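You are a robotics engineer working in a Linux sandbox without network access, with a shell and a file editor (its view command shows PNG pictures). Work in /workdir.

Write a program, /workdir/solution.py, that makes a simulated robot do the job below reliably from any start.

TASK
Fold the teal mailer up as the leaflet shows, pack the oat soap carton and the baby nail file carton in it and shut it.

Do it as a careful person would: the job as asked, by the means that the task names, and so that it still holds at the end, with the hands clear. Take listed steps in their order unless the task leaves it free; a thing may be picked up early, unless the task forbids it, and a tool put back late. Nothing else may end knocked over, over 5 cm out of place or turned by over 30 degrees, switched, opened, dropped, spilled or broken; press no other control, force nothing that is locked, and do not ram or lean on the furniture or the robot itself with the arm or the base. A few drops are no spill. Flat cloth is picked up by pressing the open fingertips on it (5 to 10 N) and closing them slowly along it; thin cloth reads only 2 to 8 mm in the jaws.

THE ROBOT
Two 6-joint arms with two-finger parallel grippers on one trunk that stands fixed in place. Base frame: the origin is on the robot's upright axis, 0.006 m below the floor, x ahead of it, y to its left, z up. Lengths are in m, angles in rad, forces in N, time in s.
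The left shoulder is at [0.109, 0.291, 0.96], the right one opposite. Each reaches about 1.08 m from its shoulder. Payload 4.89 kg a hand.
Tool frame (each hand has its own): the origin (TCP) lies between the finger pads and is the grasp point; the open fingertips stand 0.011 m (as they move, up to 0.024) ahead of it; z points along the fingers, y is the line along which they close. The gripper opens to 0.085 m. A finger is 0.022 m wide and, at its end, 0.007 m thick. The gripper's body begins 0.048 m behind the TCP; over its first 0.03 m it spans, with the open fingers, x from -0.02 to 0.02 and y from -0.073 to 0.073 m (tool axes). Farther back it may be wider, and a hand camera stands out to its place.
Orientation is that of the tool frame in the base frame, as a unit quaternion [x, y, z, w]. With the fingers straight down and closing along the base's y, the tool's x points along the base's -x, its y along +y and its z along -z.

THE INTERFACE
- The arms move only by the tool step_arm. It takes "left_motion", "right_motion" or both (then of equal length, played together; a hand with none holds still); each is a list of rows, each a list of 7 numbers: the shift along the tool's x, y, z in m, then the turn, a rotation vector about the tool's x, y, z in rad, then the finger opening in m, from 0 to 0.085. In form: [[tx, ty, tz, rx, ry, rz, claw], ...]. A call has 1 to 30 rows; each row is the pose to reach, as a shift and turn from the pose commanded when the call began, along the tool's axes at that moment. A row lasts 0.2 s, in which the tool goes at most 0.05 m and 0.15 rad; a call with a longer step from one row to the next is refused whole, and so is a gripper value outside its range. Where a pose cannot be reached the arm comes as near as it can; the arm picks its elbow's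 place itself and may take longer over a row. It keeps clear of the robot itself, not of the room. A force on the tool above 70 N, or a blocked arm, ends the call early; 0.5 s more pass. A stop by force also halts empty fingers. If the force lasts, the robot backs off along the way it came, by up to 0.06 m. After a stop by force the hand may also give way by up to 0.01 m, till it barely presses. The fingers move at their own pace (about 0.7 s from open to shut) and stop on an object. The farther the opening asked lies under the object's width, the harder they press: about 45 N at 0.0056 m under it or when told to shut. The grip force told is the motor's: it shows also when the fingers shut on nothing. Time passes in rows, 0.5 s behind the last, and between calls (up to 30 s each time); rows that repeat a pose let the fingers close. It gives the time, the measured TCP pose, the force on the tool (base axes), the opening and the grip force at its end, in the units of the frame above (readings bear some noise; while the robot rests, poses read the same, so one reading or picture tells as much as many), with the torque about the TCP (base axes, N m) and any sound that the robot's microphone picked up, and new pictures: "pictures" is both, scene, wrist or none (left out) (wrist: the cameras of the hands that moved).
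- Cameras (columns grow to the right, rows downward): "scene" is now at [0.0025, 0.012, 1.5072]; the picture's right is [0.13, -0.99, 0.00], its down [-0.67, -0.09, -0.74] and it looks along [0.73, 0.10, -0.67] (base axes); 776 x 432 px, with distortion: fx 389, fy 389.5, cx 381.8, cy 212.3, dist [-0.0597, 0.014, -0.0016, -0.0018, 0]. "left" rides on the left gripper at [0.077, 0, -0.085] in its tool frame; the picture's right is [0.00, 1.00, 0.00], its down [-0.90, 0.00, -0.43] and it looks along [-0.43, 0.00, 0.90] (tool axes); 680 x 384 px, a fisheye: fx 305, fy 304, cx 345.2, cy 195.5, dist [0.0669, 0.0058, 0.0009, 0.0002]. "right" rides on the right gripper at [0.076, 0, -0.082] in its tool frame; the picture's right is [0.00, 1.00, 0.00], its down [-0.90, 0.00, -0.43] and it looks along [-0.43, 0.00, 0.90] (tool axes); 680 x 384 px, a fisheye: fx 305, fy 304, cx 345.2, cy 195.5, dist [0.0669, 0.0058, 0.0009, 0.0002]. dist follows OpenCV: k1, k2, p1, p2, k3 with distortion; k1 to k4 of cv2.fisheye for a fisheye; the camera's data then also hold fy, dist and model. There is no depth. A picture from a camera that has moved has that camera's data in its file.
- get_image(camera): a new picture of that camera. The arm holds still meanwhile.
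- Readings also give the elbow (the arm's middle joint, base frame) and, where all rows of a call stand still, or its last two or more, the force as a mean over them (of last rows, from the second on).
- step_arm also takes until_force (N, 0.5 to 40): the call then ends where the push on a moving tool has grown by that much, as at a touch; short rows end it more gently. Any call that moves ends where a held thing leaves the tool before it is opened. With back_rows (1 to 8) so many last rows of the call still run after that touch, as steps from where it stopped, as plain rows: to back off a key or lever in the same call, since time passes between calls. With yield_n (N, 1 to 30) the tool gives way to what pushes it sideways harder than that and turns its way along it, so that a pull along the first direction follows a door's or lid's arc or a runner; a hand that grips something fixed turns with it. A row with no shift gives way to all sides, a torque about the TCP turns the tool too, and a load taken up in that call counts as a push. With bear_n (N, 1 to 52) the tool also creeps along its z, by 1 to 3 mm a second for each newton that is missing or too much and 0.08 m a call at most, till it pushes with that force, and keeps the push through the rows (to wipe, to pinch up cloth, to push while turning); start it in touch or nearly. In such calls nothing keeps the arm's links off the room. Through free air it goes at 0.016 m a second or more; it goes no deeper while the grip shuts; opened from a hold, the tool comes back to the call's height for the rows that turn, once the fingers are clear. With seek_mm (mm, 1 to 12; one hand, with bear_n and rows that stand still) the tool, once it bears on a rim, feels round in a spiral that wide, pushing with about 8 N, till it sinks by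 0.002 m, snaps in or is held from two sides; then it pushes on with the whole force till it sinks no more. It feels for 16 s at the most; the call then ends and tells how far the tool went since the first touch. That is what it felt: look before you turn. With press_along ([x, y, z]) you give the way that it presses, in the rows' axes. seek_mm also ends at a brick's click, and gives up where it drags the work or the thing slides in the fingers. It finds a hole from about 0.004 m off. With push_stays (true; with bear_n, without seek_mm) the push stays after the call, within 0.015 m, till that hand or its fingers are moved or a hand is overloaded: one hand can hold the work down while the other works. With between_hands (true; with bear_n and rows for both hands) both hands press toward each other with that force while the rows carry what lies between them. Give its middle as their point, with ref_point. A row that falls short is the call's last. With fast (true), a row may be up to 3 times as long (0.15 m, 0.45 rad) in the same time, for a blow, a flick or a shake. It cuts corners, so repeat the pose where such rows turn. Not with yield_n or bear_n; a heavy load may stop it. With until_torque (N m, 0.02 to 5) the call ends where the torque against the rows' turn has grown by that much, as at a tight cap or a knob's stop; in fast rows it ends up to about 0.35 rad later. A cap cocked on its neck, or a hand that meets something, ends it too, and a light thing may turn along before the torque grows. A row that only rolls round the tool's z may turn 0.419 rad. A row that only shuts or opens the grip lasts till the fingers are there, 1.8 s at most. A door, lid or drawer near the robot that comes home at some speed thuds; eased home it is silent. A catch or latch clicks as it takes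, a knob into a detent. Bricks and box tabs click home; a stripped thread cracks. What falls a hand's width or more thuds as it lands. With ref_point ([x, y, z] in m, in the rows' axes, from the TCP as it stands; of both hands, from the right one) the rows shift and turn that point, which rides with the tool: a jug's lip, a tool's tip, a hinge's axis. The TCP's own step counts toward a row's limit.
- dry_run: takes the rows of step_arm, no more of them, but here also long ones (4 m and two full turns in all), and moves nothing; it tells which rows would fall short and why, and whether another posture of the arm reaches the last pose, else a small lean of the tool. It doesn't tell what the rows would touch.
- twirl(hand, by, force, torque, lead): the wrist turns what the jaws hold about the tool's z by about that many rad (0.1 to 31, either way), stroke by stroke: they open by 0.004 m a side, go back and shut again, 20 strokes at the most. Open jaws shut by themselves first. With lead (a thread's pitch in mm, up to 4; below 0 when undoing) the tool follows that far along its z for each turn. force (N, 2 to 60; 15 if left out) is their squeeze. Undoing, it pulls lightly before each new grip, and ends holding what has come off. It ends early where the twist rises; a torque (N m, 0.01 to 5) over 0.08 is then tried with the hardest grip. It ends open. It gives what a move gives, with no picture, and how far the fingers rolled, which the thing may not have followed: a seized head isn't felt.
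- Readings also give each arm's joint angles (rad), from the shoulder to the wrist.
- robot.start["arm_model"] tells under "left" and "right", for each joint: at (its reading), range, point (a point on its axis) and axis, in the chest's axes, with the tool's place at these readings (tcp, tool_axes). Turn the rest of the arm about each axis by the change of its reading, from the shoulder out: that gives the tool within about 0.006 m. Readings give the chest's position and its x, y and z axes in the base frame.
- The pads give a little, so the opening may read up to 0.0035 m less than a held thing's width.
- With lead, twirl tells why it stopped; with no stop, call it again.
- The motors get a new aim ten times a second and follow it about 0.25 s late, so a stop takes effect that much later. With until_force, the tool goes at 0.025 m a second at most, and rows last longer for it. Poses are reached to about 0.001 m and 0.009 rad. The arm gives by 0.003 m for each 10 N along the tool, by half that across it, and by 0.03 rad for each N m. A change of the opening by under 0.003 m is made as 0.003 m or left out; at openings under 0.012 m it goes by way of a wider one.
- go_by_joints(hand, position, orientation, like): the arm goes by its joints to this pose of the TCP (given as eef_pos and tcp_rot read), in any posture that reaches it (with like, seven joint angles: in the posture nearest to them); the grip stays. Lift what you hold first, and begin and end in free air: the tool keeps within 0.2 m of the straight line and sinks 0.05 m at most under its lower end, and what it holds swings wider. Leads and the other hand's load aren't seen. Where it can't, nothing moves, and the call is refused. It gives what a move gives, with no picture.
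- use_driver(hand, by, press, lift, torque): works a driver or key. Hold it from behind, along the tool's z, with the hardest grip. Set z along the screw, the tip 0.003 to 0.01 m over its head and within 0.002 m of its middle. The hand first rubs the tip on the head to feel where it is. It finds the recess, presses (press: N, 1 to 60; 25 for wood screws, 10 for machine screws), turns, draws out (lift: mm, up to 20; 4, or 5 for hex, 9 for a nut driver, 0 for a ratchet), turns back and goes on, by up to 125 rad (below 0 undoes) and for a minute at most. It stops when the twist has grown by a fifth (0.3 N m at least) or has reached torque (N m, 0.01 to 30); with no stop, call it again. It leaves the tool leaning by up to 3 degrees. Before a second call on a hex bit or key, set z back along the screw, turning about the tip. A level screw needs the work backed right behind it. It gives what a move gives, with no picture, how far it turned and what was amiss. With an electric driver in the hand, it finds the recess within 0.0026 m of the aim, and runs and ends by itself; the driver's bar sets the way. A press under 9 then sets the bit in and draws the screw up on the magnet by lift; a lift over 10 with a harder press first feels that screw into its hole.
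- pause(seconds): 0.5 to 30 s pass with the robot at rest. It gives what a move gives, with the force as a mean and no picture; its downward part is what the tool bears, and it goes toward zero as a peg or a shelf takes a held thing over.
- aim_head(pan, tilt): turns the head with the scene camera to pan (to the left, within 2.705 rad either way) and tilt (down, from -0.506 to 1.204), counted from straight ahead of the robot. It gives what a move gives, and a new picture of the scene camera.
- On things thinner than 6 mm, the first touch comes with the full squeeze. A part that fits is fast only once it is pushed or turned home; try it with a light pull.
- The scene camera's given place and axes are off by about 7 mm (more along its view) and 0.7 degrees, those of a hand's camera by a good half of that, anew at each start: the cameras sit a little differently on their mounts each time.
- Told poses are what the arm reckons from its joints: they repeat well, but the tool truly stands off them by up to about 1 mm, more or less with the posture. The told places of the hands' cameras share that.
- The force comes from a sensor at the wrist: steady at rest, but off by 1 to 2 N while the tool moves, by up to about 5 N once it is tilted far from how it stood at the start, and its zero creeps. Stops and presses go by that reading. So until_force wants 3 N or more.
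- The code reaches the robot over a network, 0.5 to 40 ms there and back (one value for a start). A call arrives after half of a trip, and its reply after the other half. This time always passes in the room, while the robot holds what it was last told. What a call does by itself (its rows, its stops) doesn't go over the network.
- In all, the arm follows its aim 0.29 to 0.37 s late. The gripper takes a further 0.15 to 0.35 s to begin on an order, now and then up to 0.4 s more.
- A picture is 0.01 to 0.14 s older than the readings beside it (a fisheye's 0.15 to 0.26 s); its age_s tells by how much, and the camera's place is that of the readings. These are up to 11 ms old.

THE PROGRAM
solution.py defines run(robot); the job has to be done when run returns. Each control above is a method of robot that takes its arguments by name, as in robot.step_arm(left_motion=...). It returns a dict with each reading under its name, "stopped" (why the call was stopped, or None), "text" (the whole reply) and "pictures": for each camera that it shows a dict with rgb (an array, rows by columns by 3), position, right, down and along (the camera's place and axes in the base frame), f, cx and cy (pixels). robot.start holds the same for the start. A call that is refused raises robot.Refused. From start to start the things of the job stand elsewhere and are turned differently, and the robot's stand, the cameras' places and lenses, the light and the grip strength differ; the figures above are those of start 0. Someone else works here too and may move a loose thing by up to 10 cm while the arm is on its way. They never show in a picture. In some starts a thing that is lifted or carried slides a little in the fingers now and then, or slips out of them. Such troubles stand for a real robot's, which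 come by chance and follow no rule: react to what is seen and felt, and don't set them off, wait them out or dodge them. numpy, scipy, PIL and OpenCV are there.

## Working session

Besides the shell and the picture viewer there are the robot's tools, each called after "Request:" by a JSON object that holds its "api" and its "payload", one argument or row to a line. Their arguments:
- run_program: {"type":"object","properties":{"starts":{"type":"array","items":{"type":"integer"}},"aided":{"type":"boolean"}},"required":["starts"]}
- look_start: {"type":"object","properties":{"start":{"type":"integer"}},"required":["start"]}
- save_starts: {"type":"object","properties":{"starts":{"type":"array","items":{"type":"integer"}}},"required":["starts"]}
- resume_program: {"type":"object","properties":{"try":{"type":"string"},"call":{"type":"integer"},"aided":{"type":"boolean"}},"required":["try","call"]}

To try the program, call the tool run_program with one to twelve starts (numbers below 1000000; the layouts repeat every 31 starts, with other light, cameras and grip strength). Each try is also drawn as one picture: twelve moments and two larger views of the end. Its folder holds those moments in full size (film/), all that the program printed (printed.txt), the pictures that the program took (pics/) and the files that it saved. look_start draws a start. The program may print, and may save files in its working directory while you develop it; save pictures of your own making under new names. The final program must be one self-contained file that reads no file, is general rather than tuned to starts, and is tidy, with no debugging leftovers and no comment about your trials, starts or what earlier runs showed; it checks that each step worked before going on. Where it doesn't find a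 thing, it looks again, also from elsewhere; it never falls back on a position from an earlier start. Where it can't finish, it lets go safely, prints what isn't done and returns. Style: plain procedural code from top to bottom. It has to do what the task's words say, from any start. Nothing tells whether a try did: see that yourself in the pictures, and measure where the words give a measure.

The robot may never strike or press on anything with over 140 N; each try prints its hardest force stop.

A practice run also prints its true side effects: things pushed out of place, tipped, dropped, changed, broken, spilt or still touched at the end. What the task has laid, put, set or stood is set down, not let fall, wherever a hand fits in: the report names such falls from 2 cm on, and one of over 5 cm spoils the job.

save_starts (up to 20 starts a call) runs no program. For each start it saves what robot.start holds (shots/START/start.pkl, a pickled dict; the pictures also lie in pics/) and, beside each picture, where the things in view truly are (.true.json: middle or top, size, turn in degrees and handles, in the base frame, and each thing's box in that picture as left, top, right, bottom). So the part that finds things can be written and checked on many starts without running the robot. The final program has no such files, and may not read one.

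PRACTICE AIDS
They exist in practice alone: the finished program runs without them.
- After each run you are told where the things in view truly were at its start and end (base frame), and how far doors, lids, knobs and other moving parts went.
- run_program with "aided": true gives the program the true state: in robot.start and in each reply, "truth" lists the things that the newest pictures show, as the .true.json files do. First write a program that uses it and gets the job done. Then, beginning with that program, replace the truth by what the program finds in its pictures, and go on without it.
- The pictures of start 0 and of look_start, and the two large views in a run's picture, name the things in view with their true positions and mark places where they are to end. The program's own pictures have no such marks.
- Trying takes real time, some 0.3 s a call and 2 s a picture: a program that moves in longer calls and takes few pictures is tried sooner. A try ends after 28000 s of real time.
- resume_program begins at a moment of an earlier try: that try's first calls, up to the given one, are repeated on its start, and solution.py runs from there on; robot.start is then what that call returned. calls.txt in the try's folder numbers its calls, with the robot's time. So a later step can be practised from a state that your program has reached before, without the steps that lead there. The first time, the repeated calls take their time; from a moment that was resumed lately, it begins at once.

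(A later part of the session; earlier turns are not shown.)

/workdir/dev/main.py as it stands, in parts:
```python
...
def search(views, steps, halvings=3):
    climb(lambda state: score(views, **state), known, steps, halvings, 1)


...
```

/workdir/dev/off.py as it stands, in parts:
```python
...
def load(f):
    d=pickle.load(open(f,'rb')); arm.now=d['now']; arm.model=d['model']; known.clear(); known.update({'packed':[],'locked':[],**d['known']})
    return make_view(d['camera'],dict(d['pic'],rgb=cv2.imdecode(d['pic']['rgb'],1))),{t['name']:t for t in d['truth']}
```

```bash
cd /workdir; cat src/70_pack.py src/80_lid.py src/90_run.py
```

```text
# ---------------------------------------------------------------- packing the cartons

def foot_of(carton):
    return to_mailer([carton[key] for key in 'xyz'])


def laid_at(carton, point):
    """The same carton with its foot on a point of the mailer's frame and its length along Y."""
    return dict(carton, yaw=known['yaw'], **dict(zip('xyz', to_room(point))))


def berth(name, carton, s):
    """The carton's place on this side of the floor: a finger's thickness from the other one, well behind the tuck flap."""
    return np.array([s * (54 + carton['wide'] / 2 - USUAL_SIZE[name]['wide']),
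                     min(12, known['deep'] - 4 - carton['long'] / 2), CARD])


def on_carton(carton, lean, gap, back=0):
    """The fingers either side of the carton, or so far short of it; near a side wall they lean away from that."""
    x, y, _ = foot_of(carton)
    roll = -np.sign(x) * np.clip(1.1 * (abs(x) + carton['wide'] / 2 - 48), 0, 25) * (abs(x) < 85 and abs(y) < 55)
    point = [0, 8 * sind(lean), carton.get('grasp height', 3) + 11 * sind(lean) + carton['wide'] / 2 * sind(abs(roll))]
    return *pose(point, turn('y', roll) * turn('x', lean) * DOWN, carton['wide'], (0, 0, back), carton)[:2], gap


def lies_packed(carton):
    """Whether the carton is inside, clear of where the lid's wings and tuck flap go."""
    x, y, _ = to_mailer(np.c_[carton_corners(carton), [0] * 4]).T
    return abs(x).max() < known['wide'] - 15 and 6 - known['deep'] < y.min() and y.max() < known['deep']


def toward_shoulder(hand, point):
    """The heading with which a hand at this point has its camera toward its shoulder."""
    x, y, _ = to_mailer(shoulder(hand)) - point
    return np.degrees(np.arctan2(x, -y))


def look_inside(hand):
    tool = lean_for_reach(hand, [0, 20, 125], DOWN, 'y') * DOWN
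    travel({hand: [shifted(hand, UP * max(0, 110 - where(hand)[2])), pose([0, 20, 10], tool, 84, (0, 0, 115))]})
    return take_views(hand)[0]


def look_for(name):
    """Looks for a carton on the tray, between the tray and the mailer, in the mailer, and last from the head."""
    tray = to_mailer([*known['tray'].mean(0), known['z']])
    for point, back in ((tray, 170), (np.array([210, 40, 0]), 170), (tray + [50, 50, 0], 260)):
        tool = turn('z', toward_shoulder(RIGHT, point)) * turn('x', 25) * DOWN
        travel({RIGHT: [pose(point, tool, 84, (0, 0, back))]})
        carton = find_carton(*take_views(RIGHT), name)
        if carton and foot_of(carton)[0] > known['wide']:
            return carton
    withdraw(RIGHT)
    carton = find_carton(look_inside(LEFT), name)
    withdraw(LEFT)
    travel({RIGHT: [rest_pose(RIGHT, 430)]})
    carton = carton or find_carton(*take_views('scene'), name)
    if not carton:
        raise Trouble(f'the {name} was not found')
    return carton


def lid_clearance(hand, target):
    rims = np.concatenate([np.linspace(a, b, 5) @ axes.T[:2] + origin for axes, origin, outline in folded(known)
                           for a, b in zip(outline, np.roll(outline, 1, 0))])
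    balls = arm_balls(hand, target)[:34]
    return (np.linalg.norm(rims[rims[:, 2] > known['z'] + 75, None] - balls[:, :3], axis=2) - balls[:, 3]).min()


def both_ways(carton):
    """The carton as seen from either of its ends, as far as a wrist can turn that way."""
    headings = (carton['yaw'] - known['yaw'] + np.array([0, 180])) % 360 - 180
    return [dict(carton, yaw=known['yaw'] + heading) for heading in headings if abs(heading) < 125]


def awkwardness(hand, targets):
    """Grows as the arm comes near the lid at these targets; infinite if it would meet the lid or fall short."""
    if min(spare_reach(hand, target) for target in targets) < 8:
        return np.inf
    tight = max(0, -min(lid_clearance(hand, target) for target in targets))
    return 2 * tight if tight < 20 else np.inf


def choose_grasp(carton, goal):
    """The hand, the carton turned to its better end, and the lean with which to carry it to the goal; or None."""
    def cost(grasp):
        hand, turned, lean = grasp
        if spare_reach(hand, on_carton(laid_at(turned, goal + 75 * UP), lean, 70)) < 8:
            return np.inf
        targets = [on_carton(dict(turned, z=turned['z'] + up), lean, 70) for up in (0, 35)]
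        return lean + abs(turned['yaw'] - known['yaw']) / 6 + 15 * (hand == LEFT) + awkwardness(hand, targets)

    best = min(product((RIGHT, LEFT), both_ways(carton), range(0, 37, 6)), key=cost)
    return best if cost(best) < np.inf else None


def draw_nearer(name, carton):
    """Slides a carton that is too far off to be grasped along the tray, with shut fingers that lean over its far side."""
    def stroke(turned, lean, roll):
        return [pose([np.sign(roll) * (drawn - carton['wide'] / 2 - 14), 8 * sind(lean), carton['high'] + z],
                     turn('y', roll) * turn('x', lean) * DOWN, state=turned)
                for drawn, z in ((50, 70), (-8, 12), (-11, -10), (min(105, 3.5 * abs(roll)), -5))]

    def cost(stance):
        return stance[1] / 4 + abs(stance[2]) + awkwardness(RIGHT, stroke(*stance))

    best = min(product(both_ways(carton), (0, 10, 20), range(-46, 47, 4)), key=cost)
    if cost(best) == np.inf:
        raise Trouble(f'the {name} is out of reach')
    travel({RIGHT: stroke(*best)[:2]})
    move(RIGHT, *stroke(*best)[2:], until_force=6)
    travel({RIGHT: [shifted(RIGHT, 50 * UP)]})
    known['tray drawn'] = True


def push_tray_back():
    """The light tray comes part of the way with a carton that is drawn along it; spread fingers push it back."""
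    for _ in range(2):
        travel({RIGHT: [rest_pose(RIGHT, 430)]})
        tray = find_tray(*take_views('scene'), known['edge'])
        if tray is None or not 18 < np.linalg.norm((tray - known['tray']).mean(0)) < 220:
            return
        here, home = (to_mailer([*corners.mean(0), known['z'] + 4]) for corners in (tray, known['tray']))
        way = unit(home - here)
        rim = min(r for r in range(140) if cv2.pointPolygonTest(tray, to_room(here - r * way)[:2].tolist(), False) < 0)
        start, tool = here - (rim + 30) * way, pointing(-UP, -way)
        travel({RIGHT: [pose(start + z * UP, tool, 50) for z in (90, 25)]})
        move(RIGHT, pose(start, tool, 50), pose(home - (rim + 8) * way, tool, 50), until_force=6)
        travel({RIGHT: [shifted(RIGHT, 12 * UP - 8 * way), shifted(RIGHT, 90 * UP - 20 * way)]})


def reach_round(hand, name, carton, lean):
    """Brings the open fingers down either side of the carton, looking on the way. Gives the carton as last seen."""
    for back, tolerance in ((130, 60), (55, 12)):
        travel({hand: [on_carton(carton, lean, carton['wide'] + 22, back)]})
        view, = take_views(hand)
        seen = (back > 100 and find_carton(view, name)) or see_again(view, name, carton, dict(x=4, y=4, yaw=6, wide=4))
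        if not seen or np.linalg.norm(foot_of(seen) - foot_of(carton)) > tolerance:
            return None
        carton = {**carton, **seen, 'yaw': carton['yaw'] + (seen['yaw'] - carton['yaw'] + 90) % 180 - 90}
    if move(hand, on_carton(carton, lean, carton['wide'] + 22), until_force=5, wait=2):
        return None
    slide = slid_by(hand, name, carton)
    return carton if slide is not None and np.hypot(*slide[:2]) < 8 else None


def grip_lightly(hand, carton, lean):
    """Jaws sent well under a carton's width crush it, so each stroke ends just a hair tighter. Gives the opening."""
    gap = carton['wide'] + 3.5
    while gap > carton['wide'] - 3:
        move(hand, *[on_carton(carton, lean, gap + 7)] * 2, on_carton(carton, lean, gap), wait=3)
        squeeze = arm.now[f'{hand}_finger_force']
        if squeeze > 1.8:
            return gap
        gap -= .15 if squeeze > .5 else .35
    return None


def slid_by(hand, name, carton):
    """How far the held carton is from where it should be, or None if it has left the fingers."""
    seen = see_again(*take_views(hand), name, carton, dict(x=4, y=4, z=4))
    return foot_of(seen) - foot_of(carton) if seen and seen['z'] > carton['z'] - carton['high'] else None


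def carry_in(hand, name, carton, lean, gap, s):
    """Carries the carton low over the table, lifts it over the wall and sets it down. Tells whether it got there."""
    goal, over = berth(name, carton, s), known['high'] + 12
    stops = [dict(carton, z=carton['z'] + 33), laid_at(carton, [200, 0, 36])] if abs(foot_of(carton)[0]) > 85 else []
    if stops:
        if move(hand, *[on_carton(stop, lean, gap) for stop in stops], step=25, wait=2, carrying=True):
            return False
        track([HAND[-SIDE[hand]], 'scene'])
        slide = slid_by(hand, name, stops[-1])
        if slide is None and arm.now[f'{hand}_finger_force'] < .7:
            return False
        y = 0 if slide is None else -np.clip(slide[1], -12, 12)
        goal[1] += y
        stops = [laid_at(carton, point) for point in ([145, 0, over], [goal[0], y, over], [goal[0], y, over - 20])]
        if move(hand, *[on_carton(stop, lean, gap) for stop in stops], step=25, carrying=True):
            return False
    stops = [laid_at(carton, goal + z * UP) for z in (3, -1.5)]
    move(hand, *[on_carton(stop, min(lean, 30), gap) for stop in stops], until_force=4, carrying=True)
    if where(hand)[2] < 30:
        return True
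    stops = [laid_at(carton, point) for point in ([*goal[:2], over], [180, 0, over], [180, 0, 0])]
    move(hand, *[on_carton(stop, lean, gap) for stop in stops], step=15, carrying=True)
    return False


def pass_lid(hand):
    """On its way to and from the tray the left hand goes round the front of the open lid."""
    if hand == LEFT:
        travel({RIGHT: [rest_pose(RIGHT, 430)]})
        move(LEFT, shifted(LEFT, UP * max(0, 60 - where(LEFT)[2])), pose([185, -25, 140], turn('y', -15) * DOWN, 84))


def pack_carton(name, s):
    for attempt in range(8):
        # A carton that has been drawn or dropped may lie against the tray's rim, so the fingers then stay above that.
        carton = {**look_for(name), 'grasp height': 10 if attempt % 4 else 3}
        if lies_packed(carton):
            return
        grasp = choose_grasp(carton, berth(name, carton, s))
        if not grasp:
            draw_nearer(name, carton)
            continue
        hand, carton, lean = grasp
        pass_lid(hand)
        carton = reach_round(hand, name, carton, lean)
        gap = carton and grip_lightly(hand, carton, lean)
        arrived = gap and carry_in(hand, name, carton, lean, gap, s)
        if carton:
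            tcp, tool, gap = shifted(hand, 0 * UP, carton['wide'] + 9)
            travel({hand: [(tcp, tool, gap)] * 3 + [(tcp + tool.apply(-30 * UP), tool, gap)]})
        if where(hand)[0] > known['wide']:
            pass_lid(hand)
        carton = arrived and find_carton(look_inside(hand), name)
        withdraw(hand)
        if carton and lies_packed(carton):
            return
    raise Trouble(f'the {name} could not be packed')


def pack_cartons():
    """Packs the carton that is easier to reach first, on the side of the floor that is farther from the tray."""
    far = {name: np.linalg.norm(foot_of(look_for(name)) - to_mailer(shoulder(RIGHT))) for name in (SOAP, FILES)}
    for name, s in zip(sorted(far, key=far.get), (-1, 1)):
        known['packed'].append(s)
        pack_carton(name, s)
    if known.get('tray drawn'):
        push_tray_back()
    withdraw(LEFT, RIGHT)


# ---------------------------------------------------------------- shutting the lid

def lid_opening():
    return 180 - known['back'] - known['lid']


def on_lid(opening, point):
    """A point of the lid's own frame (y from its hinge along it, z to its inner side), with the lid so far open."""
    return [0, known['deep'] + 1, known['high'] + 1.5] + turn('x', 180 - opening).apply(point)


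def on_wing(s, opening, wing, gap=0, back=0):
    """The pads on both faces of a wing; the fingers come slantwise over its outer corner."""
    bent, out = turn('y', -s * wing), np.array([s * sind(38), cosd(38), 0])
    point = [s * (known['wide'] - 11.6), 0, 0] + bent.apply([s * 30, 62, 0] + back * out)
    return pose(on_lid(opening, point), turn('x', 180 - opening) * bent * pointing(-out, [s, 0, 0]), gap)


def pinch_wing(s):
    hand, wing = HAND[s], f'{HAND[s]} wing'

    def astride(gap, back=0):
        return on_wing(s, lid_opening(), max(known[wing], 12), gap, back)

    for _ in range(3):
        travel({hand: [astride(64, 70)]})
        track([hand, 'scene'])
        move(hand, astride(64, 60), *[astride(gap) for gap in (64, 44, 26, 12, 0)], step=20, wait=3)
        if 1 < measured(hand)[2] < 6:
            known[wing] = max(known[wing], 12)
            return
        travel({hand: [astride(64), astride(64), astride(64, 70), rest_pose(hand)]})
        track(CAMERAS, 'lid', wing)
    raise Trouble(f'the {wing} could not be pinched')


def let_wing_go(s):
    """Opens just a little, and outward, so that the inner finger passes the tuck flap on its way back."""
    tcp, tool, gap = shifted(HAND[s], [3 * s, 0, 0], 14)
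    back, aside = tcp - tool.apply(44 * UP), turn('z', known['yaw']).apply([40 * s, 0, 0])
    travel({HAND[s]: [(point, tool, gap) for point in (tcp, tcp, tcp, back, back + aside)]})


def swing_lid(opening, wings):
    """Swings the lid by the held wings, {side: angle}, and bends them to these angles on the way."""
    paths = {HAND[s]: [on_wing(s, *angles) for angles in np.linspace(
        (lid_opening(), known[f'{HAND[s]} wing']), (opening, wing), 14)] for s, wing in wings.items()}
    if move_hands(paths, step=15, wait=2):
        raise Trouble('the lid could not be swung')
    known.update({f'{HAND[s]} wing': wing for s, wing in wings.items()}, lid=180 - opening - known['back'])


def fold_tuck_flap():
    """Bends the tuck flap just past square, and no farther, for it is its spring that keeps the lid shut."""
    tool, opening = turn('y', -15) * DOWN, lid_opening()

    def against(a, clear=0):
        point = [50, 2 * known['deep'] - 3.1, 0] + turn('x', a).apply([0, 42, -1.5 - clear])
        return pose(on_lid(opening, point), tool, 0, (11 * np.clip(3 * cosd(a + 90 - opening), -1, 1), 7, 0))

    travel({LEFT: [pose([-130, 60, 265], tool), pose([45, 92, 250], tool), against(0, 21)]})
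    move(LEFT, *[against(a) for a in np.linspace(0, 100, 12)], wait=18)
    travel({LEFT: [against(a) for a in np.linspace(100, 40, 5)] + [against(40, 30), pose([-170, 30, 245], tool, 64)]})
    known['tuck'] = 54
    track([LEFT, 'scene'], 'tuck')


def on_right_wall():
    """The spot on top of the right wall, and the tool's orientation, for holding the mailer down clear of its lid."""
    return np.array([known['wide'] + 6, 0, known['high'] + 1]), turn('y', 10) * pointing(-UP, [1, 0, 0])


def fold_lid_flaps():
    """Folds the tuck flap and both wings, and lowers the lid by its wings until they are inside the side walls."""
    track(CAMERAS, 'lid', 'left wing')
    pinch_wing(-1)
    swing_lid(90, {-1: known['left wing']})
    pinch_wing(1)
    if known['tuck'] < 35:
        let_wing_go(-1)
        fold_until('tuck', 35, fold_tuck_flap)
        pinch_wing(-1)
    wings = {-1: 94, 1: 94}
    swing_lid(100, wings)
    swing_lid(80, wings)
    # The hands take the mailer along: away till the left wrist has room to leave its wing, and into the right arm's reach.
    known.update(zip('xyz', to_room([0, max(0, 630 - np.hypot(*to_mailer(shoulder(LEFT))[:2])), 0])))
    known.update(zip('xyz', to_room([1.3 * max(0, 20 - spare_reach(RIGHT, pose(*on_right_wall()))), 0, 0])))
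    swing_lid(54, wings)


def on_top(opening, lean, gap, back=0):
    """The left hand with its rear finger on the lid and its other finger out beyond the lid's front edge."""
    tool = turn('x', lean) * turn('y', -20) * pointing(-UP, [-1, 0, 0])
    return pose(on_lid(opening, [0, 2 * known['deep'] - 35.1, -1.5]), tool, gap, (11, gap / 2, back))


def in_fork(opening, tuck, back=0):
    """The lid's front edge in the fork of the left fingers, which hold the tuck flap at this angle."""
    _, y, z = turn('x', 180 - opening).apply([0, 32, 1.5] + turn('x', tuck).apply([0, 36, -1.5]))
    return on_top(opening, np.degrees(np.arctan2(-z, -y)), np.hypot(y, z), back)


def take_lid_in_fork():
    """The finger on the nearly level tuck flap keeps the lid from springing up when its second wing is let go."""
    let_wing_go(-1)
    travel({LEFT: [rest_pose(LEFT)]})
    track([LEFT, 'scene'], 'tuck')
    known['tuck'] = max(72, known['tuck'])
    travel({LEFT: [in_fork(lid_opening(), known['tuck'], back) for back in (65, 30)]})
    move(LEFT, in_fork(lid_opening(), known['tuck']), step=8)
    let_wing_go(1)


def pin_mailer():
    """The light mailer would slide from under the lid's spring, so the right hand presses on its right wall."""
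    ridge, tool = on_right_wall()
    travel({RIGHT: [pose(ridge + [60, 0, 50], tool)]})
    track([RIGHT, 'scene'], 'lid')
    hold_down(RIGHT, ridge, tool, (10,))


def steer_tuck_flap_in():
    """Lowers the lid in the fork and bends the flap in behind the front wall. Tells whether it went freely."""
    for opening, tuck in ((52, 80), (49, 92), (44, 106), (37, 120), (29, 121), (22, 117)):
        move(LEFT, in_fork(min(opening, lid_opening()), tuck), step=5, wait=1)
        if force(LEFT)[2] > 20 or where(RIGHT)[2] < known['high'] - 8:
            return False
    move(LEFT, *[on_top(*stage) for stage in ((22, 30, 44), (21, 20, 50), (19, 10, 56), (15, 0, 60))], step=8)
    return True


def lid_is_shut():
    """Looks from low beside the lid, where a gap or a flap left outside would show."""
    withdraw(LEFT)
    withdraw(RIGHT)
    travel({LEFT: [pose([-200, 20, 50], turn('y', -55) * DOWN, 84)]})
    known.update({'left wing': 90, 'right wing': 90})
    views = track(CAMERAS, 'lid', guesses=[dict(lid=180 - known['back'] - opening, tuck=tuck)
                                           for opening in range(0, 91, 10) for tuck in (90, 65, 40)])
    travel({LEFT: [rest_pose(LEFT)]})
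    return lid_opening() < 5 and max(score(views, tuck=tuck) for tuck in range(-15, 61, 15)) < 1.05 * score(views)


def open_lid_again():
    """Lifts the lid by its tuck flap and bends it well back, so that it stays open for a fresh start."""
    def under(opening, x=-50):
        point = [x, 2 * known['deep'] - 3.1, 0] + turn('x', min(45, known['tuck'])).apply([0, 28, 22])
        return pose(on_lid(opening, point), turn('y', -65) * DOWN)

    pin_mailer()
    travel({LEFT: [under(lid_opening(), x) for x in (-150, -50)]})
    move(LEFT, *[under(opening) for opening in np.linspace(lid_opening(), 150, 14)], step=20, wait=15)
    travel({LEFT: [under(130), under(110), under(110, -170), rest_pose(LEFT)]})
    withdraw(RIGHT)
    known.update({'left wing': 55, 'right wing': 55, 'tuck': 35})
    track(CAMERAS, 'lid', 'tuck', 'left wing', 'right wing', guesses=[dict(lid=lid) for lid in range(-30, 61, 10)])


def shut_lid():
    for attempt in range(4):
        if attempt and lid_opening() > 20:
            open_lid_again()
            fold_lid_flaps()
        flap_is_in = lid_opening() <= 20
        if flap_is_in:
            travel({LEFT: [on_top(30, 0, 60, back) for back in (40, 0)]})
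        else:
            take_lid_in_fork()
        pin_mailer()
        if flap_is_in or steer_tuck_flap_in():
            move(LEFT, *[on_top(opening, -1, 60) for opening in (10, 4, 0, -6 - 3 * attempt)], step=3, wait=15, until_force=25)
        if lid_is_shut():
            return
    raise Trouble('the lid is not shut with its flaps inside')


# ---------------------------------------------------------------- the job

def let_go():
    """Opens each hand a little and backs it off along its fingers."""
    for hand in (LEFT, RIGHT):
        tcp, tool, gap = arm.aim[hand]
        gap = min(84, gap + 15)
        try:
            move_hands({hand: [(tcp, tool, gap)] * 3 + [(tcp + 30 * UP - tool.apply(70 * UP), tool, gap)]}, step=15)
        except arm.robot.Refused as refusal:
            print(f'The {hand} hand could not be backed off: {refusal}')


def run(robot):
    begin(robot)
    steps = [(lay_blank_ready, 'laying the blank ready'),
             (fold_walls_and_ears, 'folding the front and back wall with their ears'),
             (fold_sides, 'rolling and locking the side walls'),
             (pack_cartons, 'packing both cartons'),
             (fold_lid_flaps, "folding the lid's flaps"),
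             (shut_lid, 'shutting the lid')]
    for index, (step, _) in enumerate(steps):
        try:
            step()
        except (Trouble, robot.Refused) as trouble:
            let_go()
            print(f'Stopped: {trouble}. Not done: {", ".join(words for _, words in steps[index:])}.')
            return
    print('The mailer is folded, packed and shut.')
```

```bash
cd /workdir; cat lg.py; python3 lg.py 073_start157 30 60; tail -c 1500 runs/073_start157/log.txt
```

```text
import sys,re,glob
# lg.py RUNGLOB [from-stage] : short log (keeps first and last line of a run of calls from the same source line); -s = stages, tracks and trouble only
short='-s' in sys.argv; A=[a for a in sys.argv[1:] if a!='-s']
for f in sorted((glob.glob(f'/workdir/runs/{A[0]}/log.txt') or glob.glob(f'/workdir/runs/{A[0]}*/log.txt'))):
    L=open(f).read().split('\n'); print('#',f.split('/')[-2])
    if len(A)>1: L=L[next((i for i,l in enumerate(L) if re.match('(== )?'+A[1]+r'\b',l)),len(L)):]
    if len(A)>2: L=L[:next((i for i,l in enumerate(L) if re.match('(== )?'+A[2]+r'\b',l)),len(L))]
    k=[(re.findall(r'^\d+ (\w+:\d+)',l) or [i])[0] for i,l in enumerate(L)]; out=[]
    for i,l in enumerate(L):
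        if short:
            if re.match(r'\d+ \w+:\d+|\d+ see',l) and not re.search('of reach|crack|thud|blocked',l) or re.fullmatch(r'\d+ TRACK [\d.]+ M\[[^]]*\] ?',l) or l.startswith('FIND') and 'None' not in l: continue
        elif 0<i<len(L)-1 and k[i-1]==k[i]==k[i+1] and not re.search('STOP|heard',l): continue
        out.append(re.sub(r'(\d)\.(?=[] ])',r'\1',l)[:200])
    print('\n'.join(out[:110]))
# 073_start157
30 set_flap_ajar:837 l[-123.2 186 5.5] F[-0.6 -0 -0.5] g44.0/0.0 STOP 
31 set_flap_ajar:840 l[-113.9 186.5 5.9] F[-7 0.1 2.5] g44.5/3.2 
36 set_flap_ajar:840 l[-95.7 186.6 51.3] F[-10.6 0.2 8.4] g44.5/4.3 lw=49
37 set_flap_ajar:847 l[-105.3 186.4 64.1] F[-1.1 0.4 -0.1] g44.0/0.1 lw=23
38 set_flap_ajar:848 l[-145.2 186.5 69.7] F[-0.9 0.5 -0.3] g44.0/0.5 
40 TRACK 0.01 M[-0.4 -0.5 1.8 -0.7 0 ]
41 lift_off:630 r[45.1 170.3 14.9] F[-0 -1.8 0.7] g0.0/77.3 
42 lift_off:630 r[44.7 169.3 45.4] F[0.2 -2.1 0.2] g0.0/76.0 
43 hold_down:615 r[-0.2 -14.9 17.3] F[-0 -1.9 0 ] g0.0/76.5 
44 hold_down:616 r[-0.1 -15.1 10.9] F[0.3 -1.7 1 ] g0.0/86.9 STOP 
45 hold_down:618 r[-0.1 -15.1 10.4] F[7.6 -8.8 35.1] g0.0/86.9 
47 TRACK 0.01 M[-0.5 -0.7 1.8 -0.7 0 ]
48 get_under_flap:854 l[-136.8 172.9 21.3] F[-4.9 -0.8 4.3] g44.0/0.1 STOP stopped in row 6 (left hand): the force on the tool passed its limit at 70 N (the readings are from after the stop) 
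FAILED walls Trouble('a hand was stopped on its way')

OP 
26 hold_down:618 r[44.8 169.9 10.1] F[5.7 -9.8 33.7] g0.0/86.8 
28 TRACK 0.01 M[-0.5 -0.6 1.8 -0.6 0. ]
29 set_flap_ajar:835 l[-123.3 186.8 12.3] F[-0.4 0.3 -0. ] g44.0/0.7 M[-0.5 0.4 1.8 -0.6 0. ]
30 set_flap_ajar:837 l[-123.2 186. 5.5] F[-0.6 -0. -0.5] g44.0/0.0 STOP 
31 set_flap_ajar:840 l[-113.9 186.5 5.9] F[-7. 0.1 2.5] g44.5/3.2 
32 set_flap_ajar:840 l[-113.7 186.5 5.8] F[-10.5 0.4 2.3] g44.5/5.4 
33 set_flap_ajar:840 l[-113.1 186.6 12.7] F[-10.9 0.6 0.3] g44.5/5.6 lw=7
34 set_flap_ajar:840 l[-111.1 186.6 24. ] F[-11.6 0.1 1.3] g44.5/6.2 lw=18
35 set_flap_ajar:840 l[-106.9 186.5 35.1] F[-11.9 -0.3 3.6] g44.5/5.6 lw=29
36 set_flap_ajar:840 l[-95.7 186.6 51.3] F[-10.6 0.2 8.4] g44.5/4.3 lw=49
37 set_flap_ajar:847 l[-105.3 186.4 64.1] F[-1.1 0.4 -0.1] g44.0/0.1 lw=23
38 set_flap_ajar:848 l[-145.2 186.5 69.7] F[-0.9 0.5 -0.3] g44.0/0.5 
40 TRACK 0.01 M[-0.4 -0.5 1.8 -0.7 0. ]
41 lift_off:630 r[45.1 170.3 14.9] F[-0. -1.8 0.7] g0.0/77.3 
42 lift_off:630 r[44.7 169.3 45.4] F[0.2 -2.1 0.2] g0.0/76.0 
43 hold_down:615 r[-0.2 -14.9 17.3] F[-0. -1.9 0. ] g0.0/76.5 
44 hold_down:616 r[-0.1 -15.1 10.9] F[0.3 -1.7 1. ] g0.0/86.9 STOP 
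45 hold_down:618 r[-0.1 -15.1 10.4] F[7.6 -8.8 35.1] g0.0/86.9 
47 TRACK 0.01 M[-0.5 -0.7 1.8 -0.7 0. ]
48 get_under_flap:854 l[-136.8 172.9 21.3] F[-4.9 -0.8 4.3] g44.0/0.1 STOP stopped in row 6 (left hand): the force on the tool passed its limit at 70 N (the readings are from after the stop) 
FAILED walls Trouble('a hand was stopped on its way')
```

```bash
cd /workdir; ls runs/073_start157 runs/073_start157/film; cat runs/073_start157/calls.txt | tail -8; python3 lg.py 073_start160 walls | tail -22; for r in runs/073_*; do echo $r; grep -n "passed its limit" $r/log.txt | cut -c1-220; done
```

```text
runs/073_start157:
calls.txt
film
film.png
log.txt
pics
printed.txt
s000.pkl
s023.pkl
solution.py
v002.pkl
v004.pkl
v005.pkl
v011.pkl
v013.pkl
v014.pkl
v016.pkl
v017.pkl
v019.pkl
v020.pkl
v022.pkl
v023.pkl
v027.pkl
v028.pkl
v039.pkl
v040.pkl
v046.pkl
v047.pkl
v049.pkl
v050.pkl
v051.pkl

runs/073_start157/film:
00_0s.png
01_9s.png
02_15s.png
03_25s.png
04_31s.png
05_45s.png
06_49s.png
07_60s.png
08_65s.png
09_72s.png
10_75s.png
11_78s.png
44 73.1 s step_arm
45 75.3 s step_arm
46 75.3 s get_image
47 75.4 s get_image
48 77.3 s step_arm
49 77.4 s get_image
50 77.5 s get_image
51 77.5 s get_image
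36 set_flap_ajar:840 l[-95.9 186.4 50.8] F[-9.6 -2.6 9.4] g44.6/4.9 lw=49
37 set_flap_ajar:847 l[-105.3 185.8 63.7] F[-0.2 0.3 0.1] g43.9/0.1 lw=23
38 set_flap_ajar:848 l[-145.4 186.1 69.4] F[-0.4 0.3 1 ] g43.9/0.0 
40 TRACK 0.00 M[0.9 -0.5 1 -0 0 ]
41 lift_off:630 r[46 169.8 12.7] F[-1.5 -0.4 -0.6] g0.0/63.9 
42 lift_off:630 r[45.7 168.9 45.4] F[-1.1 -0.8 -1.3] g0.0/63.4 
43 hold_down:615 r[-0.9 -14.3 18.4] F[-1.2 -0.3 -1.1] g0.0/63.6 
44 hold_down:616 r[-1.3 -14.8 9.7] F[-0.8 0.1 0.4] g0.0/71.9 STOP 
45 hold_down:618 r[-0.8 -14.7 8.9] F[5.3 -8.3 34.1] g0.0/71.9 
47 TRACK 0.01 M[1.1 -0.8 1 -0.1 0 ]
48 get_under_flap:854 l[-137.1 172.3 20 ] F[-1.8 0.8 5.5] g43.9/0.1 
49 get_under_flap:855 l[-108.3 171.9 19.1] F[-3.6 1.3 6.4] g43.9/0.2 
50 fold_back_wall:883 l[-93.5 171.7 18.5] F[1.9 1.7 3.7] g2.6/75.8 lw=52
53 TRACK 0.01 M[0.4 -0.6 1 -0.2 0 ]
54 swing:869 l[-94.6 66.4 119.5] F[-1.2 9 4.3] g2.6/75.5 back=81 lid=-7
57 TRACK 0.01 M[0.8 -0.7 1 -0.2 0 ]
58 swing:869 l[-94.7 138.3 72.8] F[-0.6 6.2 2.4] g2.6/75.8 back=63 lid=-66
61 TRACK 0.01 M[1.1 -0.7 1 -0.1 0 ]
62 swing:869 l[-98.4 23.9 106.6] F[-18 -8.6 32.9] g3.3/75.9 STOP stopped in row 14 (right hand): the force on the tool passed its limit at 70 N (the readings are from after the stop) M[-1 -4.3 1 1.9 0
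FAILED walls Trouble('the left hand was stopped on its way')
63 see M[-1 -4.3 1 2.9 0 ]

runs/073_start122
191:229 seat_side:1056 r[89.2 14.9 16. ] F[1.4 -3.7 4.8] g13.7/1.7 STOP stopped in row 3 (right hand): the force on the tool passed its limit at 81 N (the readings are from after the stop) M[0.8 1.4 0.9 0.5 0. ] ri=107
runs/073_start124
runs/073_start137
runs/073_start154
140:174 seat_side:1056 l[-91. 13.1 15.3] F[3.9 1.7 8.5] g12.0/1.5 STOP stopped in row 2 (left hand): the force on the tool passed its limit at 77 N (the readings are from after the stop) M[-2.2 1.5 0.6 -0.9 0. ] rbe=80 b
runs/073_start157
35:48 get_under_flap:854 l[-136.8 172.9 21.3] F[-4.9 -0.8 4.3] g44.0/0.1 STOP stopped in row 6 (left hand): the force on the tool passed its limit at 70 N (the readings are from after the stop) 
runs/073_start159
runs/073_start160
43:62 swing:869 l[-98.4 23.9 106.6] F[-18. -8.6 32.9] g3.3/75.9 STOP stopped in row 14 (right hand): the force on the tool passed its limit at 70 N (the readings are from after the stop) M[-1. -4.3 1. 1.9 0. ] lw=50 back
runs/073_start164
141:175 seat_side:1056 l[-91.5 14.1 16.2] F[-1.8 -1.6 8.4] g12.0/0.1 STOP stopped in row 3 (left hand): the force on the tool passed its limit at 79 N (the readings are from after the stop) M[-1.9 2.9 1.5 -1. 0. ]
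runs/073_start166
141:175 seat_side:1056 l[-89.8 14.4 15. ] F[-1.1 -1.7 6.6] g11.9/0.1 STOP stopped in row 3 (left hand): the force on the tool passed its limit at 80 N (the readings are from after the stop) M[-0.6 2.1 0.8 -1.6 0. ]
runs/073_start172
```

```bash
cd /workdir; cat runs/073_start157/printed.txt | tail; python3 -c "
from PIL import Image
a=Image.open('runs/073_start157/film/10_75s.png');b=Image.open('runs/073_start157/film/11_78s.png');print(a.size)
c=Image.new('RGB',(a.width*2,a.height));c.paste(a,(0,0));c.paste(b,(a.width,0));c.save('a.png')"; cat dev/wrap.py
```

```text
(640, 400)
"""dev wrapper: logs every call against the truth, stores views, checkpoints between stages"""
import sys,pickle,re,time,os,traceback; sys.path.insert(0,'/workdir/dev')
import numpy as np, cv2, main as m
from main import arm, known
np.set_printoptions(precision=1,suppress=True,linewidth=200)
def log(*a):
    with open('log.txt','a') as f: print(re.sub(r'\[ +','[',re.sub(' +',' ',' '.join(map(str,a)))),file=f)
def key(n):
    n=n.replace('teal mailer ','').replace('wall top','top').replace(' wall','').replace('lid wing','wing').replace(' flap','')
    return n
def ab(k): return ''.join(w[0] for w in k.split()) if ' ' in k else k
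class Proxy:
    def __init__(s,robot): s.r=robot; s.start=robot.start; s.Refused=robot.Refused; s.n=0; s.T={}; s.seen={}; s.note(robot.start); s.lastM=None
    def note(s,r):
        s.new=[t for t in (r.get('truth') or []) if isinstance(t,dict)]
        s.T.update({t['name']:t for t in s.new})
    def changes(s):
        o=[]
        for t in s.new:
            if 'now' in t and abs(t['now']-s.seen.get(t['name'],0))>=2: s.seen[t['name']]=t['now']; o.append(f"{ab(key(t['name']))}={t['now']:.0f}")
            if t['name']=='teal mailer' and 'x' in known:
                e=np.r_[m.to_mailer(np.array(t['centre'])*1000)-[0,0,1.5],(t['yaw']-known['yaw']+180)%360-180,t['tilt']]
                if s.lastM is None or abs(e-s.lastM).max()>.7: s.lastM=e; o.append(f'M{e}')
            if 'carton' in t['name'] or 'tray' in t['name']:
                e=np.r_[np.array(t['centre'])*1000,t['yaw'],t.get('tilt',0)]; old=s.seen.setdefault(t['name'],e)
                if abs(e-old).max()>2.5 and 'x' in known: s.seen[t['name']]=e; o.append(f"{t['name'].split()[-2]}{np.r_[m.to_mailer(e[:3]),(e[3]-known['yaw']+90)%180-90,e[4]]}")
        return ' '.join(o)
    def step_arm(s,**k):
        hands=[h for h in ('left','right') if h+'_motion' in k]
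        r=s.r.step_arm(**k,**({'pictures':DEBUG[0]} if DEBUG[0] else {})); s.n+=1; s.note(r); arm.now=r
        f=sys._getframe(1)
        while f.f_code.co_name in ('move','move_hands','travel','touch_down'): f=f.f_back
        ex=[re.sub(r'; the commanded.*|approached as far as the arm can','',l)[:170] for l in r['text'].split('\n') if (l.split(':')[0] not in r or l.startswith('stopped') or 'hear' in l or 'out of reach' in l) and 'as much as was asked' not in l and not l.startswith('pic')]
        log(s.n,f"{f.f_code.co_name}:{f.f_lineno}",*[f"{h[0]}{m.where(h)} F{m.force(h)} g{r[h+'_finger_gap']*1000:.1f}/{r[h+'_finger_force']}" for h in hands if 'x' in known],'STOP' if r['stopped'] else '',*ex,s.changes())
        return r
    def get_image(s,camera):
        r=s.r.get_image(camera=camera); s.n+=1; s.note(r); p=r['pictures'][camera]
        pickle.dump(dict(camera=camera,pic=dict(p,rgb=cv2.imencode('.png',p['rgb'])[1]),now={k:v for k,v in arm.now.items() if k!='pictures'},truth=s.new,known=dict(known),model=arm.model),open(f'v{s.n:03d}.pkl','wb'))
        c=s.changes()
        if c: log(s.n,'see',c)
        return r
    def __getattr__(s,name):
        def f(**k): s.n+=1; log(s.n,name,k if name!='dry_run' else ''); return getattr(s.r,name)(**k)
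        return f
DEBUG=[None]; CHEAT=[False]
def play(robot,stages,resume=None):
    px=Proxy(robot); t0=time.time()
    if resume:
        px.n,k,arm.aim,arm.model,st=pickle.load(open(f'/workdir/runs/{resume[0]}/s{resume[1]:03d}.pkl','rb')); known.clear(); known.update({'packed':[],**k}); known.setdefault('locked',[h for h in m.HINGES[4:] if 'wing' not in h]*int(known['right top']>45)); known.update(dict.fromkeys(known['locked'],90)); arm.robot=px; px.start=st; arm.now={**st,**robot.start}
    else: m.begin(px)
    if hasattr(m,'track') and not hasattr(m,'track0'):
        m.track0=m.track
        def track(*a,**k):
            px=arm.robot; px.T={n:t for n,t in px.T.items() if 'now' not in t}; q=m.track0(*a,**k); px.lastM=None; T={key(n):t['now'] for n,t in px.T.items() if 'now' in t}; px.new=[t for t in px.T.values() if t['name']=='teal mailer']
            log(px.n,'TRACK','%.2f'%np.divide(*m.agreement(q,known)[::-1]),px.changes(),*[f"{ab(h)} {known[h]:.0f}/{T.get(h,np.nan):.0f}" for h in m.HINGES if h not in known['locked'] and abs(known[h]-T.get(h,known[h]))>4])
            if CHEAT[0]:
                known.update({h:T[h] for h in m.HINGES if h in T and known[h]}); t=px.T['teal mailer']; known.update(x=t['centre'][0]*1000,y=t['centre'][1]*1000) if abs(px.lastM[:2]).max()>1.5 else 0
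            return q
        m.track=track
        fc,sb=m.find_carton,m.slid_by
        def find(v,n):
            c=fc(v,n); t=arm.robot.T.get(n)
            log('FIND',v['camera'],n[:4],c and m.foot_of(c)[:2],c and 'w%.1f'%c['wide'],c and t and np.r_[c['x']-t['centre'][0]*1000,c['y']-t['centre'][1]*1000,(c['yaw']-t['yaw']+90)%180-90,c['wide']-t['size'][0]*1000,c['long']-t['size'][1]*1000]); return c
        def slid(*a): r=sb(*a); log('SLID',r); return r
        m.find_carton,m.slid_by=find,slid
    for name,f in stages:
        pickle.dump((px.n,dict(known),arm.aim,arm.model,{k:v for k,v in {**px.start,**arm.now}.items() if k!='pictures'}),open(f's{px.n:03d}.pkl','wb'))
        log(f'== {name} @{px.n} t={arm.now["time_s"]:.0f} real={time.time()-t0:.0f}')
        try: f()
        except Exception as e:
            log('FAILED',name,repr(e) if isinstance(e,m.Trouble) else traceback.format_exc()[-900:]); m.take_views('scene','left','right'); return
    pickle.dump((px.n,dict(known),arm.aim,arm.model,{k:v for k,v in {**px.start,**arm.now}.items() if k!='pictures'}),open(f's{px.n:03d}.pkl','wb'))
    log(f'== END @{px.n} t={arm.now["time_s"]:.0f} real={time.time()-t0:.0f}')
```

View /workdir/a.png

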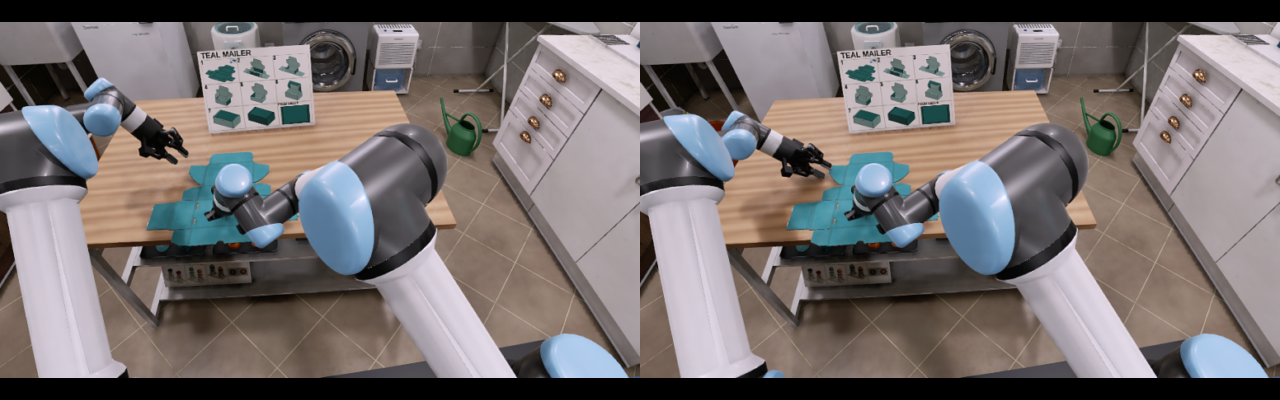

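```bash
cd /workdir; cat > t10.py <<'E'
import re,glob,sys
for f in sorted(glob.glob(f'runs/{sys.argv[1]}*/log.txt')):
    L=open(f).read().split('\n')
    z=[re.search(r'M\[([^]]*)\]',l)[1].split()[2] for l in L if 'TRACK' in l and 'M[' in l][:1]
    t=[re.search(r'\[([^]]*)\]',l)[1].split()[2] for l in L if 'set_flap_ajar' in l and 'STOP' in l]
    g=[(re.search(r'F\[([^]]*)\]',l)[1].split()[2]) for l in L if 'get_under_flap' in l]
    print(f.split('/')[1],'z',z,'touch',' '.join(t),'| Fz',' '.join(g))
E
python3 t10.py '07'; python3 lg.py 073_start159 walls sides | head -48
```

```text
070_start101 z ['1.8'] touch 5.2 5.2 5.9 | Fz 5. 5.1 3.4 5.8 4.3 5.
070_start103 z ['1.3'] touch 5.4 5.2 5.6 | Fz 3.3 6.5 3.9 7.6 1.5 7.4
070_start106 z ['1.5'] touch 5. 4.7 5.4 | Fz 4. 7.1 2.5 3.2 5.1 9.2
070_start111 z ['1.2'] touch 5.3 5.6 4.9 | Fz 3.4 7.6 3.1 7.1 4.4 7.3
070_start120 z ['2.3'] touch 5.6 5.7 6.6 | Fz 4.3 7.1 4.7 8.4 5.3 7.5 6.4
070_start121 z ['1.'] touch 4.6 4.8 4.9 | Fz 4.1 5.4 3.4 4.4 1.1 5.8
070_start122 z ['1.4'] touch 5.3 5.2 4.8 | Fz 1.6 4.5 0.8 4. 1.3 4.1
070_start123 z ['-0.1'] touch 4.1 3.9 4. | Fz 1.1 3.2 0.3 2.9 1.5 2.4
070_start124 z ['2.'] touch 5.4 5.5 5.7 | Fz 1.5 6.5 1.6 6. 4.5 6.4
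070_start129 z ['0.4'] touch 4. 4.4 4.2 | Fz 2.8 6. 1.4 6.6 2.2 5.3
071_start103 z ['0.3'] touch 4.7 4.5 4.7 | Fz 1.9 4.5 1.1 3.7 0.8 1.8
071_start122 z ['1.5'] touch 5. 4.9 5. | Fz 1.1 4.3 0.7 5.2 1.5 3.6
071_start124 z ['1.8'] touch 5. 5.2 5.6 | Fz 1.6 6.1 0.8 3.7 5.2 7.2
071_start131 z ['1.3'] touch 6.1 5.8 5.1 | Fz 5.1 5.3 3.7 5.1 2.2 5.7
071_start132 z ['1.5'] touch 5.3 5.2 5. 53.3 | Fz 3.4 6.3 3.8 8.4 2.7 4.4
071_start137 z ['1.8'] touch 6. 6.1 6.4 | Fz 3.5 4.8 2. 6.1 4.3 6.1
071_start151 z ['-0.1'] touch 4.8 4.4 4.1 | Fz 1.6 5.8 -0.2 1.3 -0.2 2.2
071_start152 z ['1.'] touch 5.4 5. 4.7 | Fz 3.8 5.3 2.4 6.3 1.6 5.5
071_start3 z ['1.1'] touch 4.9 4.7 5. | Fz 2.3 5.3 1.4 3.9 1.6 4.
071_start6 z ['-0.4'] touch 4.8 4.8 3.3 | Fz 1.9 4.7 1.2 4. -1.8 -0.2
072_start120 z ['1.8'] touch 5.2 | Fz 3. 7.
072_start122 z ['1.9'] touch 5.7 | Fz 2.1 6.7
072_start137 z ['2.'] touch 6.3 | Fz 2.7 5.9
072_start54 z ['1.6'] touch 4.7 | Fz 3.7 7.9
073_start122 z ['1.9'] touch 6. 5.8 5.1 | Fz 1.7 5. 1.8 5.6 1. 5.5
073_start124 z ['1.8'] touch 5.5 5.2 5.9 | Fz 2.4 5. 0.1 5.9 4.3 3.5
073_start137 z ['2.'] touch 6.2 6.2 6.5 | Fz 4.5 6.2 3.8 3.1 4.7 3.7 4.9
073_start154 z ['0.6'] touch 4.9 4.6 3.9 | Fz 3.4 6.7 2.5 5.6 1.8 3.8
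073_start157 z ['1.8'] touch 5.5 | Fz 4.3
073_start159 z ['1.2'] touch 5.4 5.3 5.6 | Fz 4.9 7.7 8. 4.3 8. 3.1 7.4
073_start160 z ['1.'] touch 5.4 | Fz 5.5 6.4
073_start164 z ['1.5'] touch 5.3 5.4 4.9 | Fz 3.3 9.3 4. 5.8 -0.3 4.
073_start166 z ['0.8'] touch 4.2 4.1 4.6 | Fz 1.8 4.5 1.6 3.5 3.8 5.2
073_start172 z ['0.8'] touch 4.9 4.9 4.4 | Fz 0.5 6.4 -0.1 4.8 2.4 5.
# 073_start159
== walls @23 t=40 real=48
24 hold_down:615 r[45 169.7 17.4] F[0.7 0.3 -1 ] g0.0/62.4 M[-0.4 0 1.2 -0.2 0 ]
25 hold_down:616 r[44.6 169.9 9.9] F[0.8 0.3 -0.4] g0.0/78.7 STOP 
26 hold_down:618 r[44.4 169.9 9.5] F[6.1 -9.3 31.6] g0.0/78.8 
28 TRACK 0.02 M[-0.6 -0.5 1.2 -0.2 0 ]
29 set_flap_ajar:835 l[-122.1 185.7 11.6] F[0.3 0.3 0.8] g44.8/0.0 
30 set_flap_ajar:837 l[-122.2 185.9 5.4] F[-0.2 -0.2 0.7] g44.8/0.0 STOP 
31 set_flap_ajar:840 l[-114.1 186 5.4] F[-9 -2.8 3.7] g45.2/4.6 
36 set_flap_ajar:840 l[-96.5 186.3 51 ] F[-8.9 -2.9 8.4] g45.2/4.2 lw=49
37 set_flap_ajar:847 l[-105 185.5 63.8] F[-0.8 0.1 0.5] g44.4/0.0 lw=23
38 set_flap_ajar:848 l[-145.7 185.9 69.8] F[0 -0.5 0.7] g44.8/0.1 
40 TRACK 0.01 M[-0.1 -1.5 1.2 -0.2 0 ]
41 lift_off:630 r[44.7 169 12 ] F[0.6 0.1 0.8] g0.0/61.7 
42 lift_off:630 r[44.7 168.8 45.1] F[0.8 0.2 -2 ] g0.0/62.1 
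43 hold_down:615 r[0.9 -14.7 17.9] F[0.8 0.2 -1.5] g0.0/62.1 
44 hold_down:616 r[0.7 -14.6 10 ] F[0.4 0.1 0 ] g0.0/78.5 STOP M[-1 -0.3 1.2 -0.2 0 ]
45 hold_down:618 r[0.6 -14.7 9.2] F[6.6 -7 33.8] g0.0/78.7 
47 TRACK 0.01 M[-0.9 -0.8 1.2 -0.2 0 ]
48 get_under_flap:854 l[-137.6 172.2 21.2] F[-2.4 -0.5 4.9] g44.8/0.1 
49 get_under_flap:854 l[-137 171.3 20 ] F[-4.5 0.1 7.7] g44.8/0.5 
50 get_under_flap:855 l[-106 171.4 18.8] F[-4.7 -0.3 8 ] g44.8/0.7 
51 fold_back_wall:883 l[-92.1 172 18 ] F[2.1 4.4 1.6] g2.8/83.2 lw=52
54 TRACK 0.01 M[-0.5 -1.3 1.2 0.1 0 ]
55 swing:869 l[-93.5 66.2 119.3] F[-1.3 5.9 6.5] g3.2/83.0 M[-0.4 -0.3 1.2 0.1 0 ] back=82 lid=-8
58 TRACK 0.01 M[0.3 -0.4 1.2 -0.2 0 ]
59 swing:869 l[-92.9 135.9 71.8] F[0 5.5 -0.3] g2.8/82.4 back=64 lid=-67
62 TRACK 0.01 M[0.1 -0.5 1.2 -0.1 0 ]
63 swing:869 l[-95.4 19.6 100.8] F[-6.1 -0.1 7.3] g2.8/82.8 M[-0.9 -0.3 1.2 0.9 0 ] back=135 lbe=-2 lid=-71 rbe=-2
65 swing:869 l[-95.9 87 114.7] F[-9.3 -0.1 5.3] g2.8/83.1 back=80 lid=-30
66 fold_back_wall:901 l[-198.4 -80.6 178 ] F[-0.6 -0.4 0.8] g84.4/0.0 back=70 lid=-34
67 fold_back_wall:901 l[-200.3 -79.8 179.6] F[-0 0.2 1.2] g84.4/0.2 
68 lift_off:630 r[0.9 -15.3 16.8] F[0.3 0.5 -0.5] g0.0/62.2 M[-1 -1.3 1.2 0.9 0 ]
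69 lift_off:630 r[1.9 -16.1 44.5] F[0.8 0.1 -1.4] g0.0/61.6 
70 withdraw:638 r[200.1 -79.8 179.8] F[0.3 -1.7 -0 ] g84.4/0.1 lw=31
73 TRACK 0.02 M[-0.6 0.5 1.2 0.2 0 ]
74 hold_down:615 l[-44.4 16.7 18.2] F[0 0.7 0.5] g0.0/52.5 
75 hold_down:616 l[-44.3 17.2 4.3] F[0 0.1 1.6] g0.0/78.5 STOP 
76 hold_down:618 l[-44.5 17.3 3.8] F[-1.9 -10.2 37.9] g0.0/78.5 
78 TRACK 0.02 M[-0.7 0.4 1.2 0.2 0 ]
79 fold_front_wall:917 r[64.7 -121 -22 ] F[0.9 1.1 -2.6] g0.0/65.7 
80 fold_front_wall:918 r[64.7 -31.7 31.8] F[0.5 -0.9 1 ] g0.0/78.8 M[-0.3 3.4 1.2 0.2 0 ] front=129
81 fold_front_wall:918 r[64.7 -31.7 31.8] F[0.6 -0.8 0.9] g0.0/78.8 
82 fold_front_wall:919 r[200 -80.2 180.7] F[0.2 -1.3 -0.1] g84.8/0.0 front=74
85 TRACK 0.02 M[0.3 -0.1 1.2 -0.2 0 ]
86 fold_ear:936 r[132.9 -87.3 25.3] F[0.3 -0.9 -0.3] g0.0/71.0 
87 fold_ear:937 r[61.7 -31.3 35.9] F[1.2 -0.5 -0.2] g0.0/70.4 rfe=143 front=70
88 fold_ear:937 r[61.7 -31.3 35.9] F[1.1 -0.4 -0.1] g0.0/70.7 
```

```bash
cd /workdir; tail -5 runs/073_start160/log.txt; ls runs/073_start160/film; python3 -c "
from PIL import Image
import glob,pickle,cv2
fs=sorted(glob.glob('runs/073_start160/v*.pkl'))[-3:]
ims=[Image.fromarray(cv2.imdecode(pickle.load(open(f,'rb'))['pic']['rgb'],1)) for f in fs]+[Image.open(sorted(glob.glob('runs/073_start160/film/*'))[-1])]
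c=Image.new('RGB',(1456,832))
for i,a in enumerate(ims): c.paste(a,(776*(i%2),432*(i//2)))
c.save('a.png')"; grep -H "swing:869" runs/073_*/log.txt | grep "back=1[23]" | cut -c1-170
```

```text
58 swing:869 l[-94.7 138.3 72.8] F[-0.6 6.2 2.4] g2.6/75.8 back=63 lid=-66
61 TRACK 0.01 M[1.1 -0.7 1. -0.1 0. ]
62 swing:869 l[-98.4 23.9 106.6] F[-18. -8.6 32.9] g3.3/75.9 STOP stopped in row 14 (right hand): the force on the tool passed its limit at 70 N (the readings are from after the stop) M[-1. -4.3 1. 1.9 0. ] lw=50 back=126
FAILED walls Trouble('the left hand was stopped on its way')
63 see M[-1. -4.3 1. 2.9 0. ]
00_0s.png
01_11s.png
02_24s.png
03_35s.png
04_49s.png
05_58s.png
06_70s.png
07_77s.png
08_87s.png
09_91s.png
10_98s.png
11_102s.png
runs/073_start122/log.txt:62 swing:869 l[-93.1 21.2 103. ] F[2.5 -1.6 1.8] g3.6/32.8 M[-0.5 0. 0.9 1. 0. ] back=132 lid=-65
runs/073_start124/log.txt:62 swing:869 l[-95.9 19.4 103.9] F[-1.8 -0.1 4.7] g3.2/41.4 M[-1.3 -2.2 1.8 1.7 0. ] back=130
runs/073_start137/log.txt:63 swing:869 l[-92. 19.4 100.3] F[5.6 2.2 8.9] g3.7/18.0 M[-0.5 -2.6 2. 0.8 0. ] back=132 lid=-66
runs/073_start154/log.txt:62 swing:869 l[-96.8 19.4 102.7] F[-3.5 1.4 8.2] g3.2/88.0 M[-1.3 -0.2 0.6 2.8 0. ] lw=51 back=131 lid=-67
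runs/073_start159/log.txt:63 swing:869 l[-95.4 19.6 100.8] F[-6.1 -0.1 7.3] g2.8/82.8 M[-0.9 -0.3 1.2 0.9 0. ] back=135 lbe=-2 lid=-71 rbe=-2
runs/073_start160/log.txt:62 swing:869 l[-98.4 23.9 106.6] F[-18. -8.6 32.9] g3.3/75.9 STOP stopped in row 14 (right hand): the force on the tool passed its limit at 70 N
runs/073_start164/log.txt:62 swing:869 l[-96. 20.1 102.9] F[-2.5 0.2 7.1] g2.8/58.0 M[-1. -0.2 1.5 0.9 0. ] back=133 lid=-68
runs/073_start166/log.txt:62 swing:869 l[-96.6 19.8 104.4] F[-3.5 -3. 8.6] g2.7/60.0 M[-1.1 -2. 0.8 1.9 0. ] back=128
runs/073_start172/log.txt:62 swing:869 l[-93.7 20.8 103.9] F[-0.2 -1.6 6. ] g3.1/37.4 M[-0.9 -1.2 0.8 2. 0. ] back=132
```

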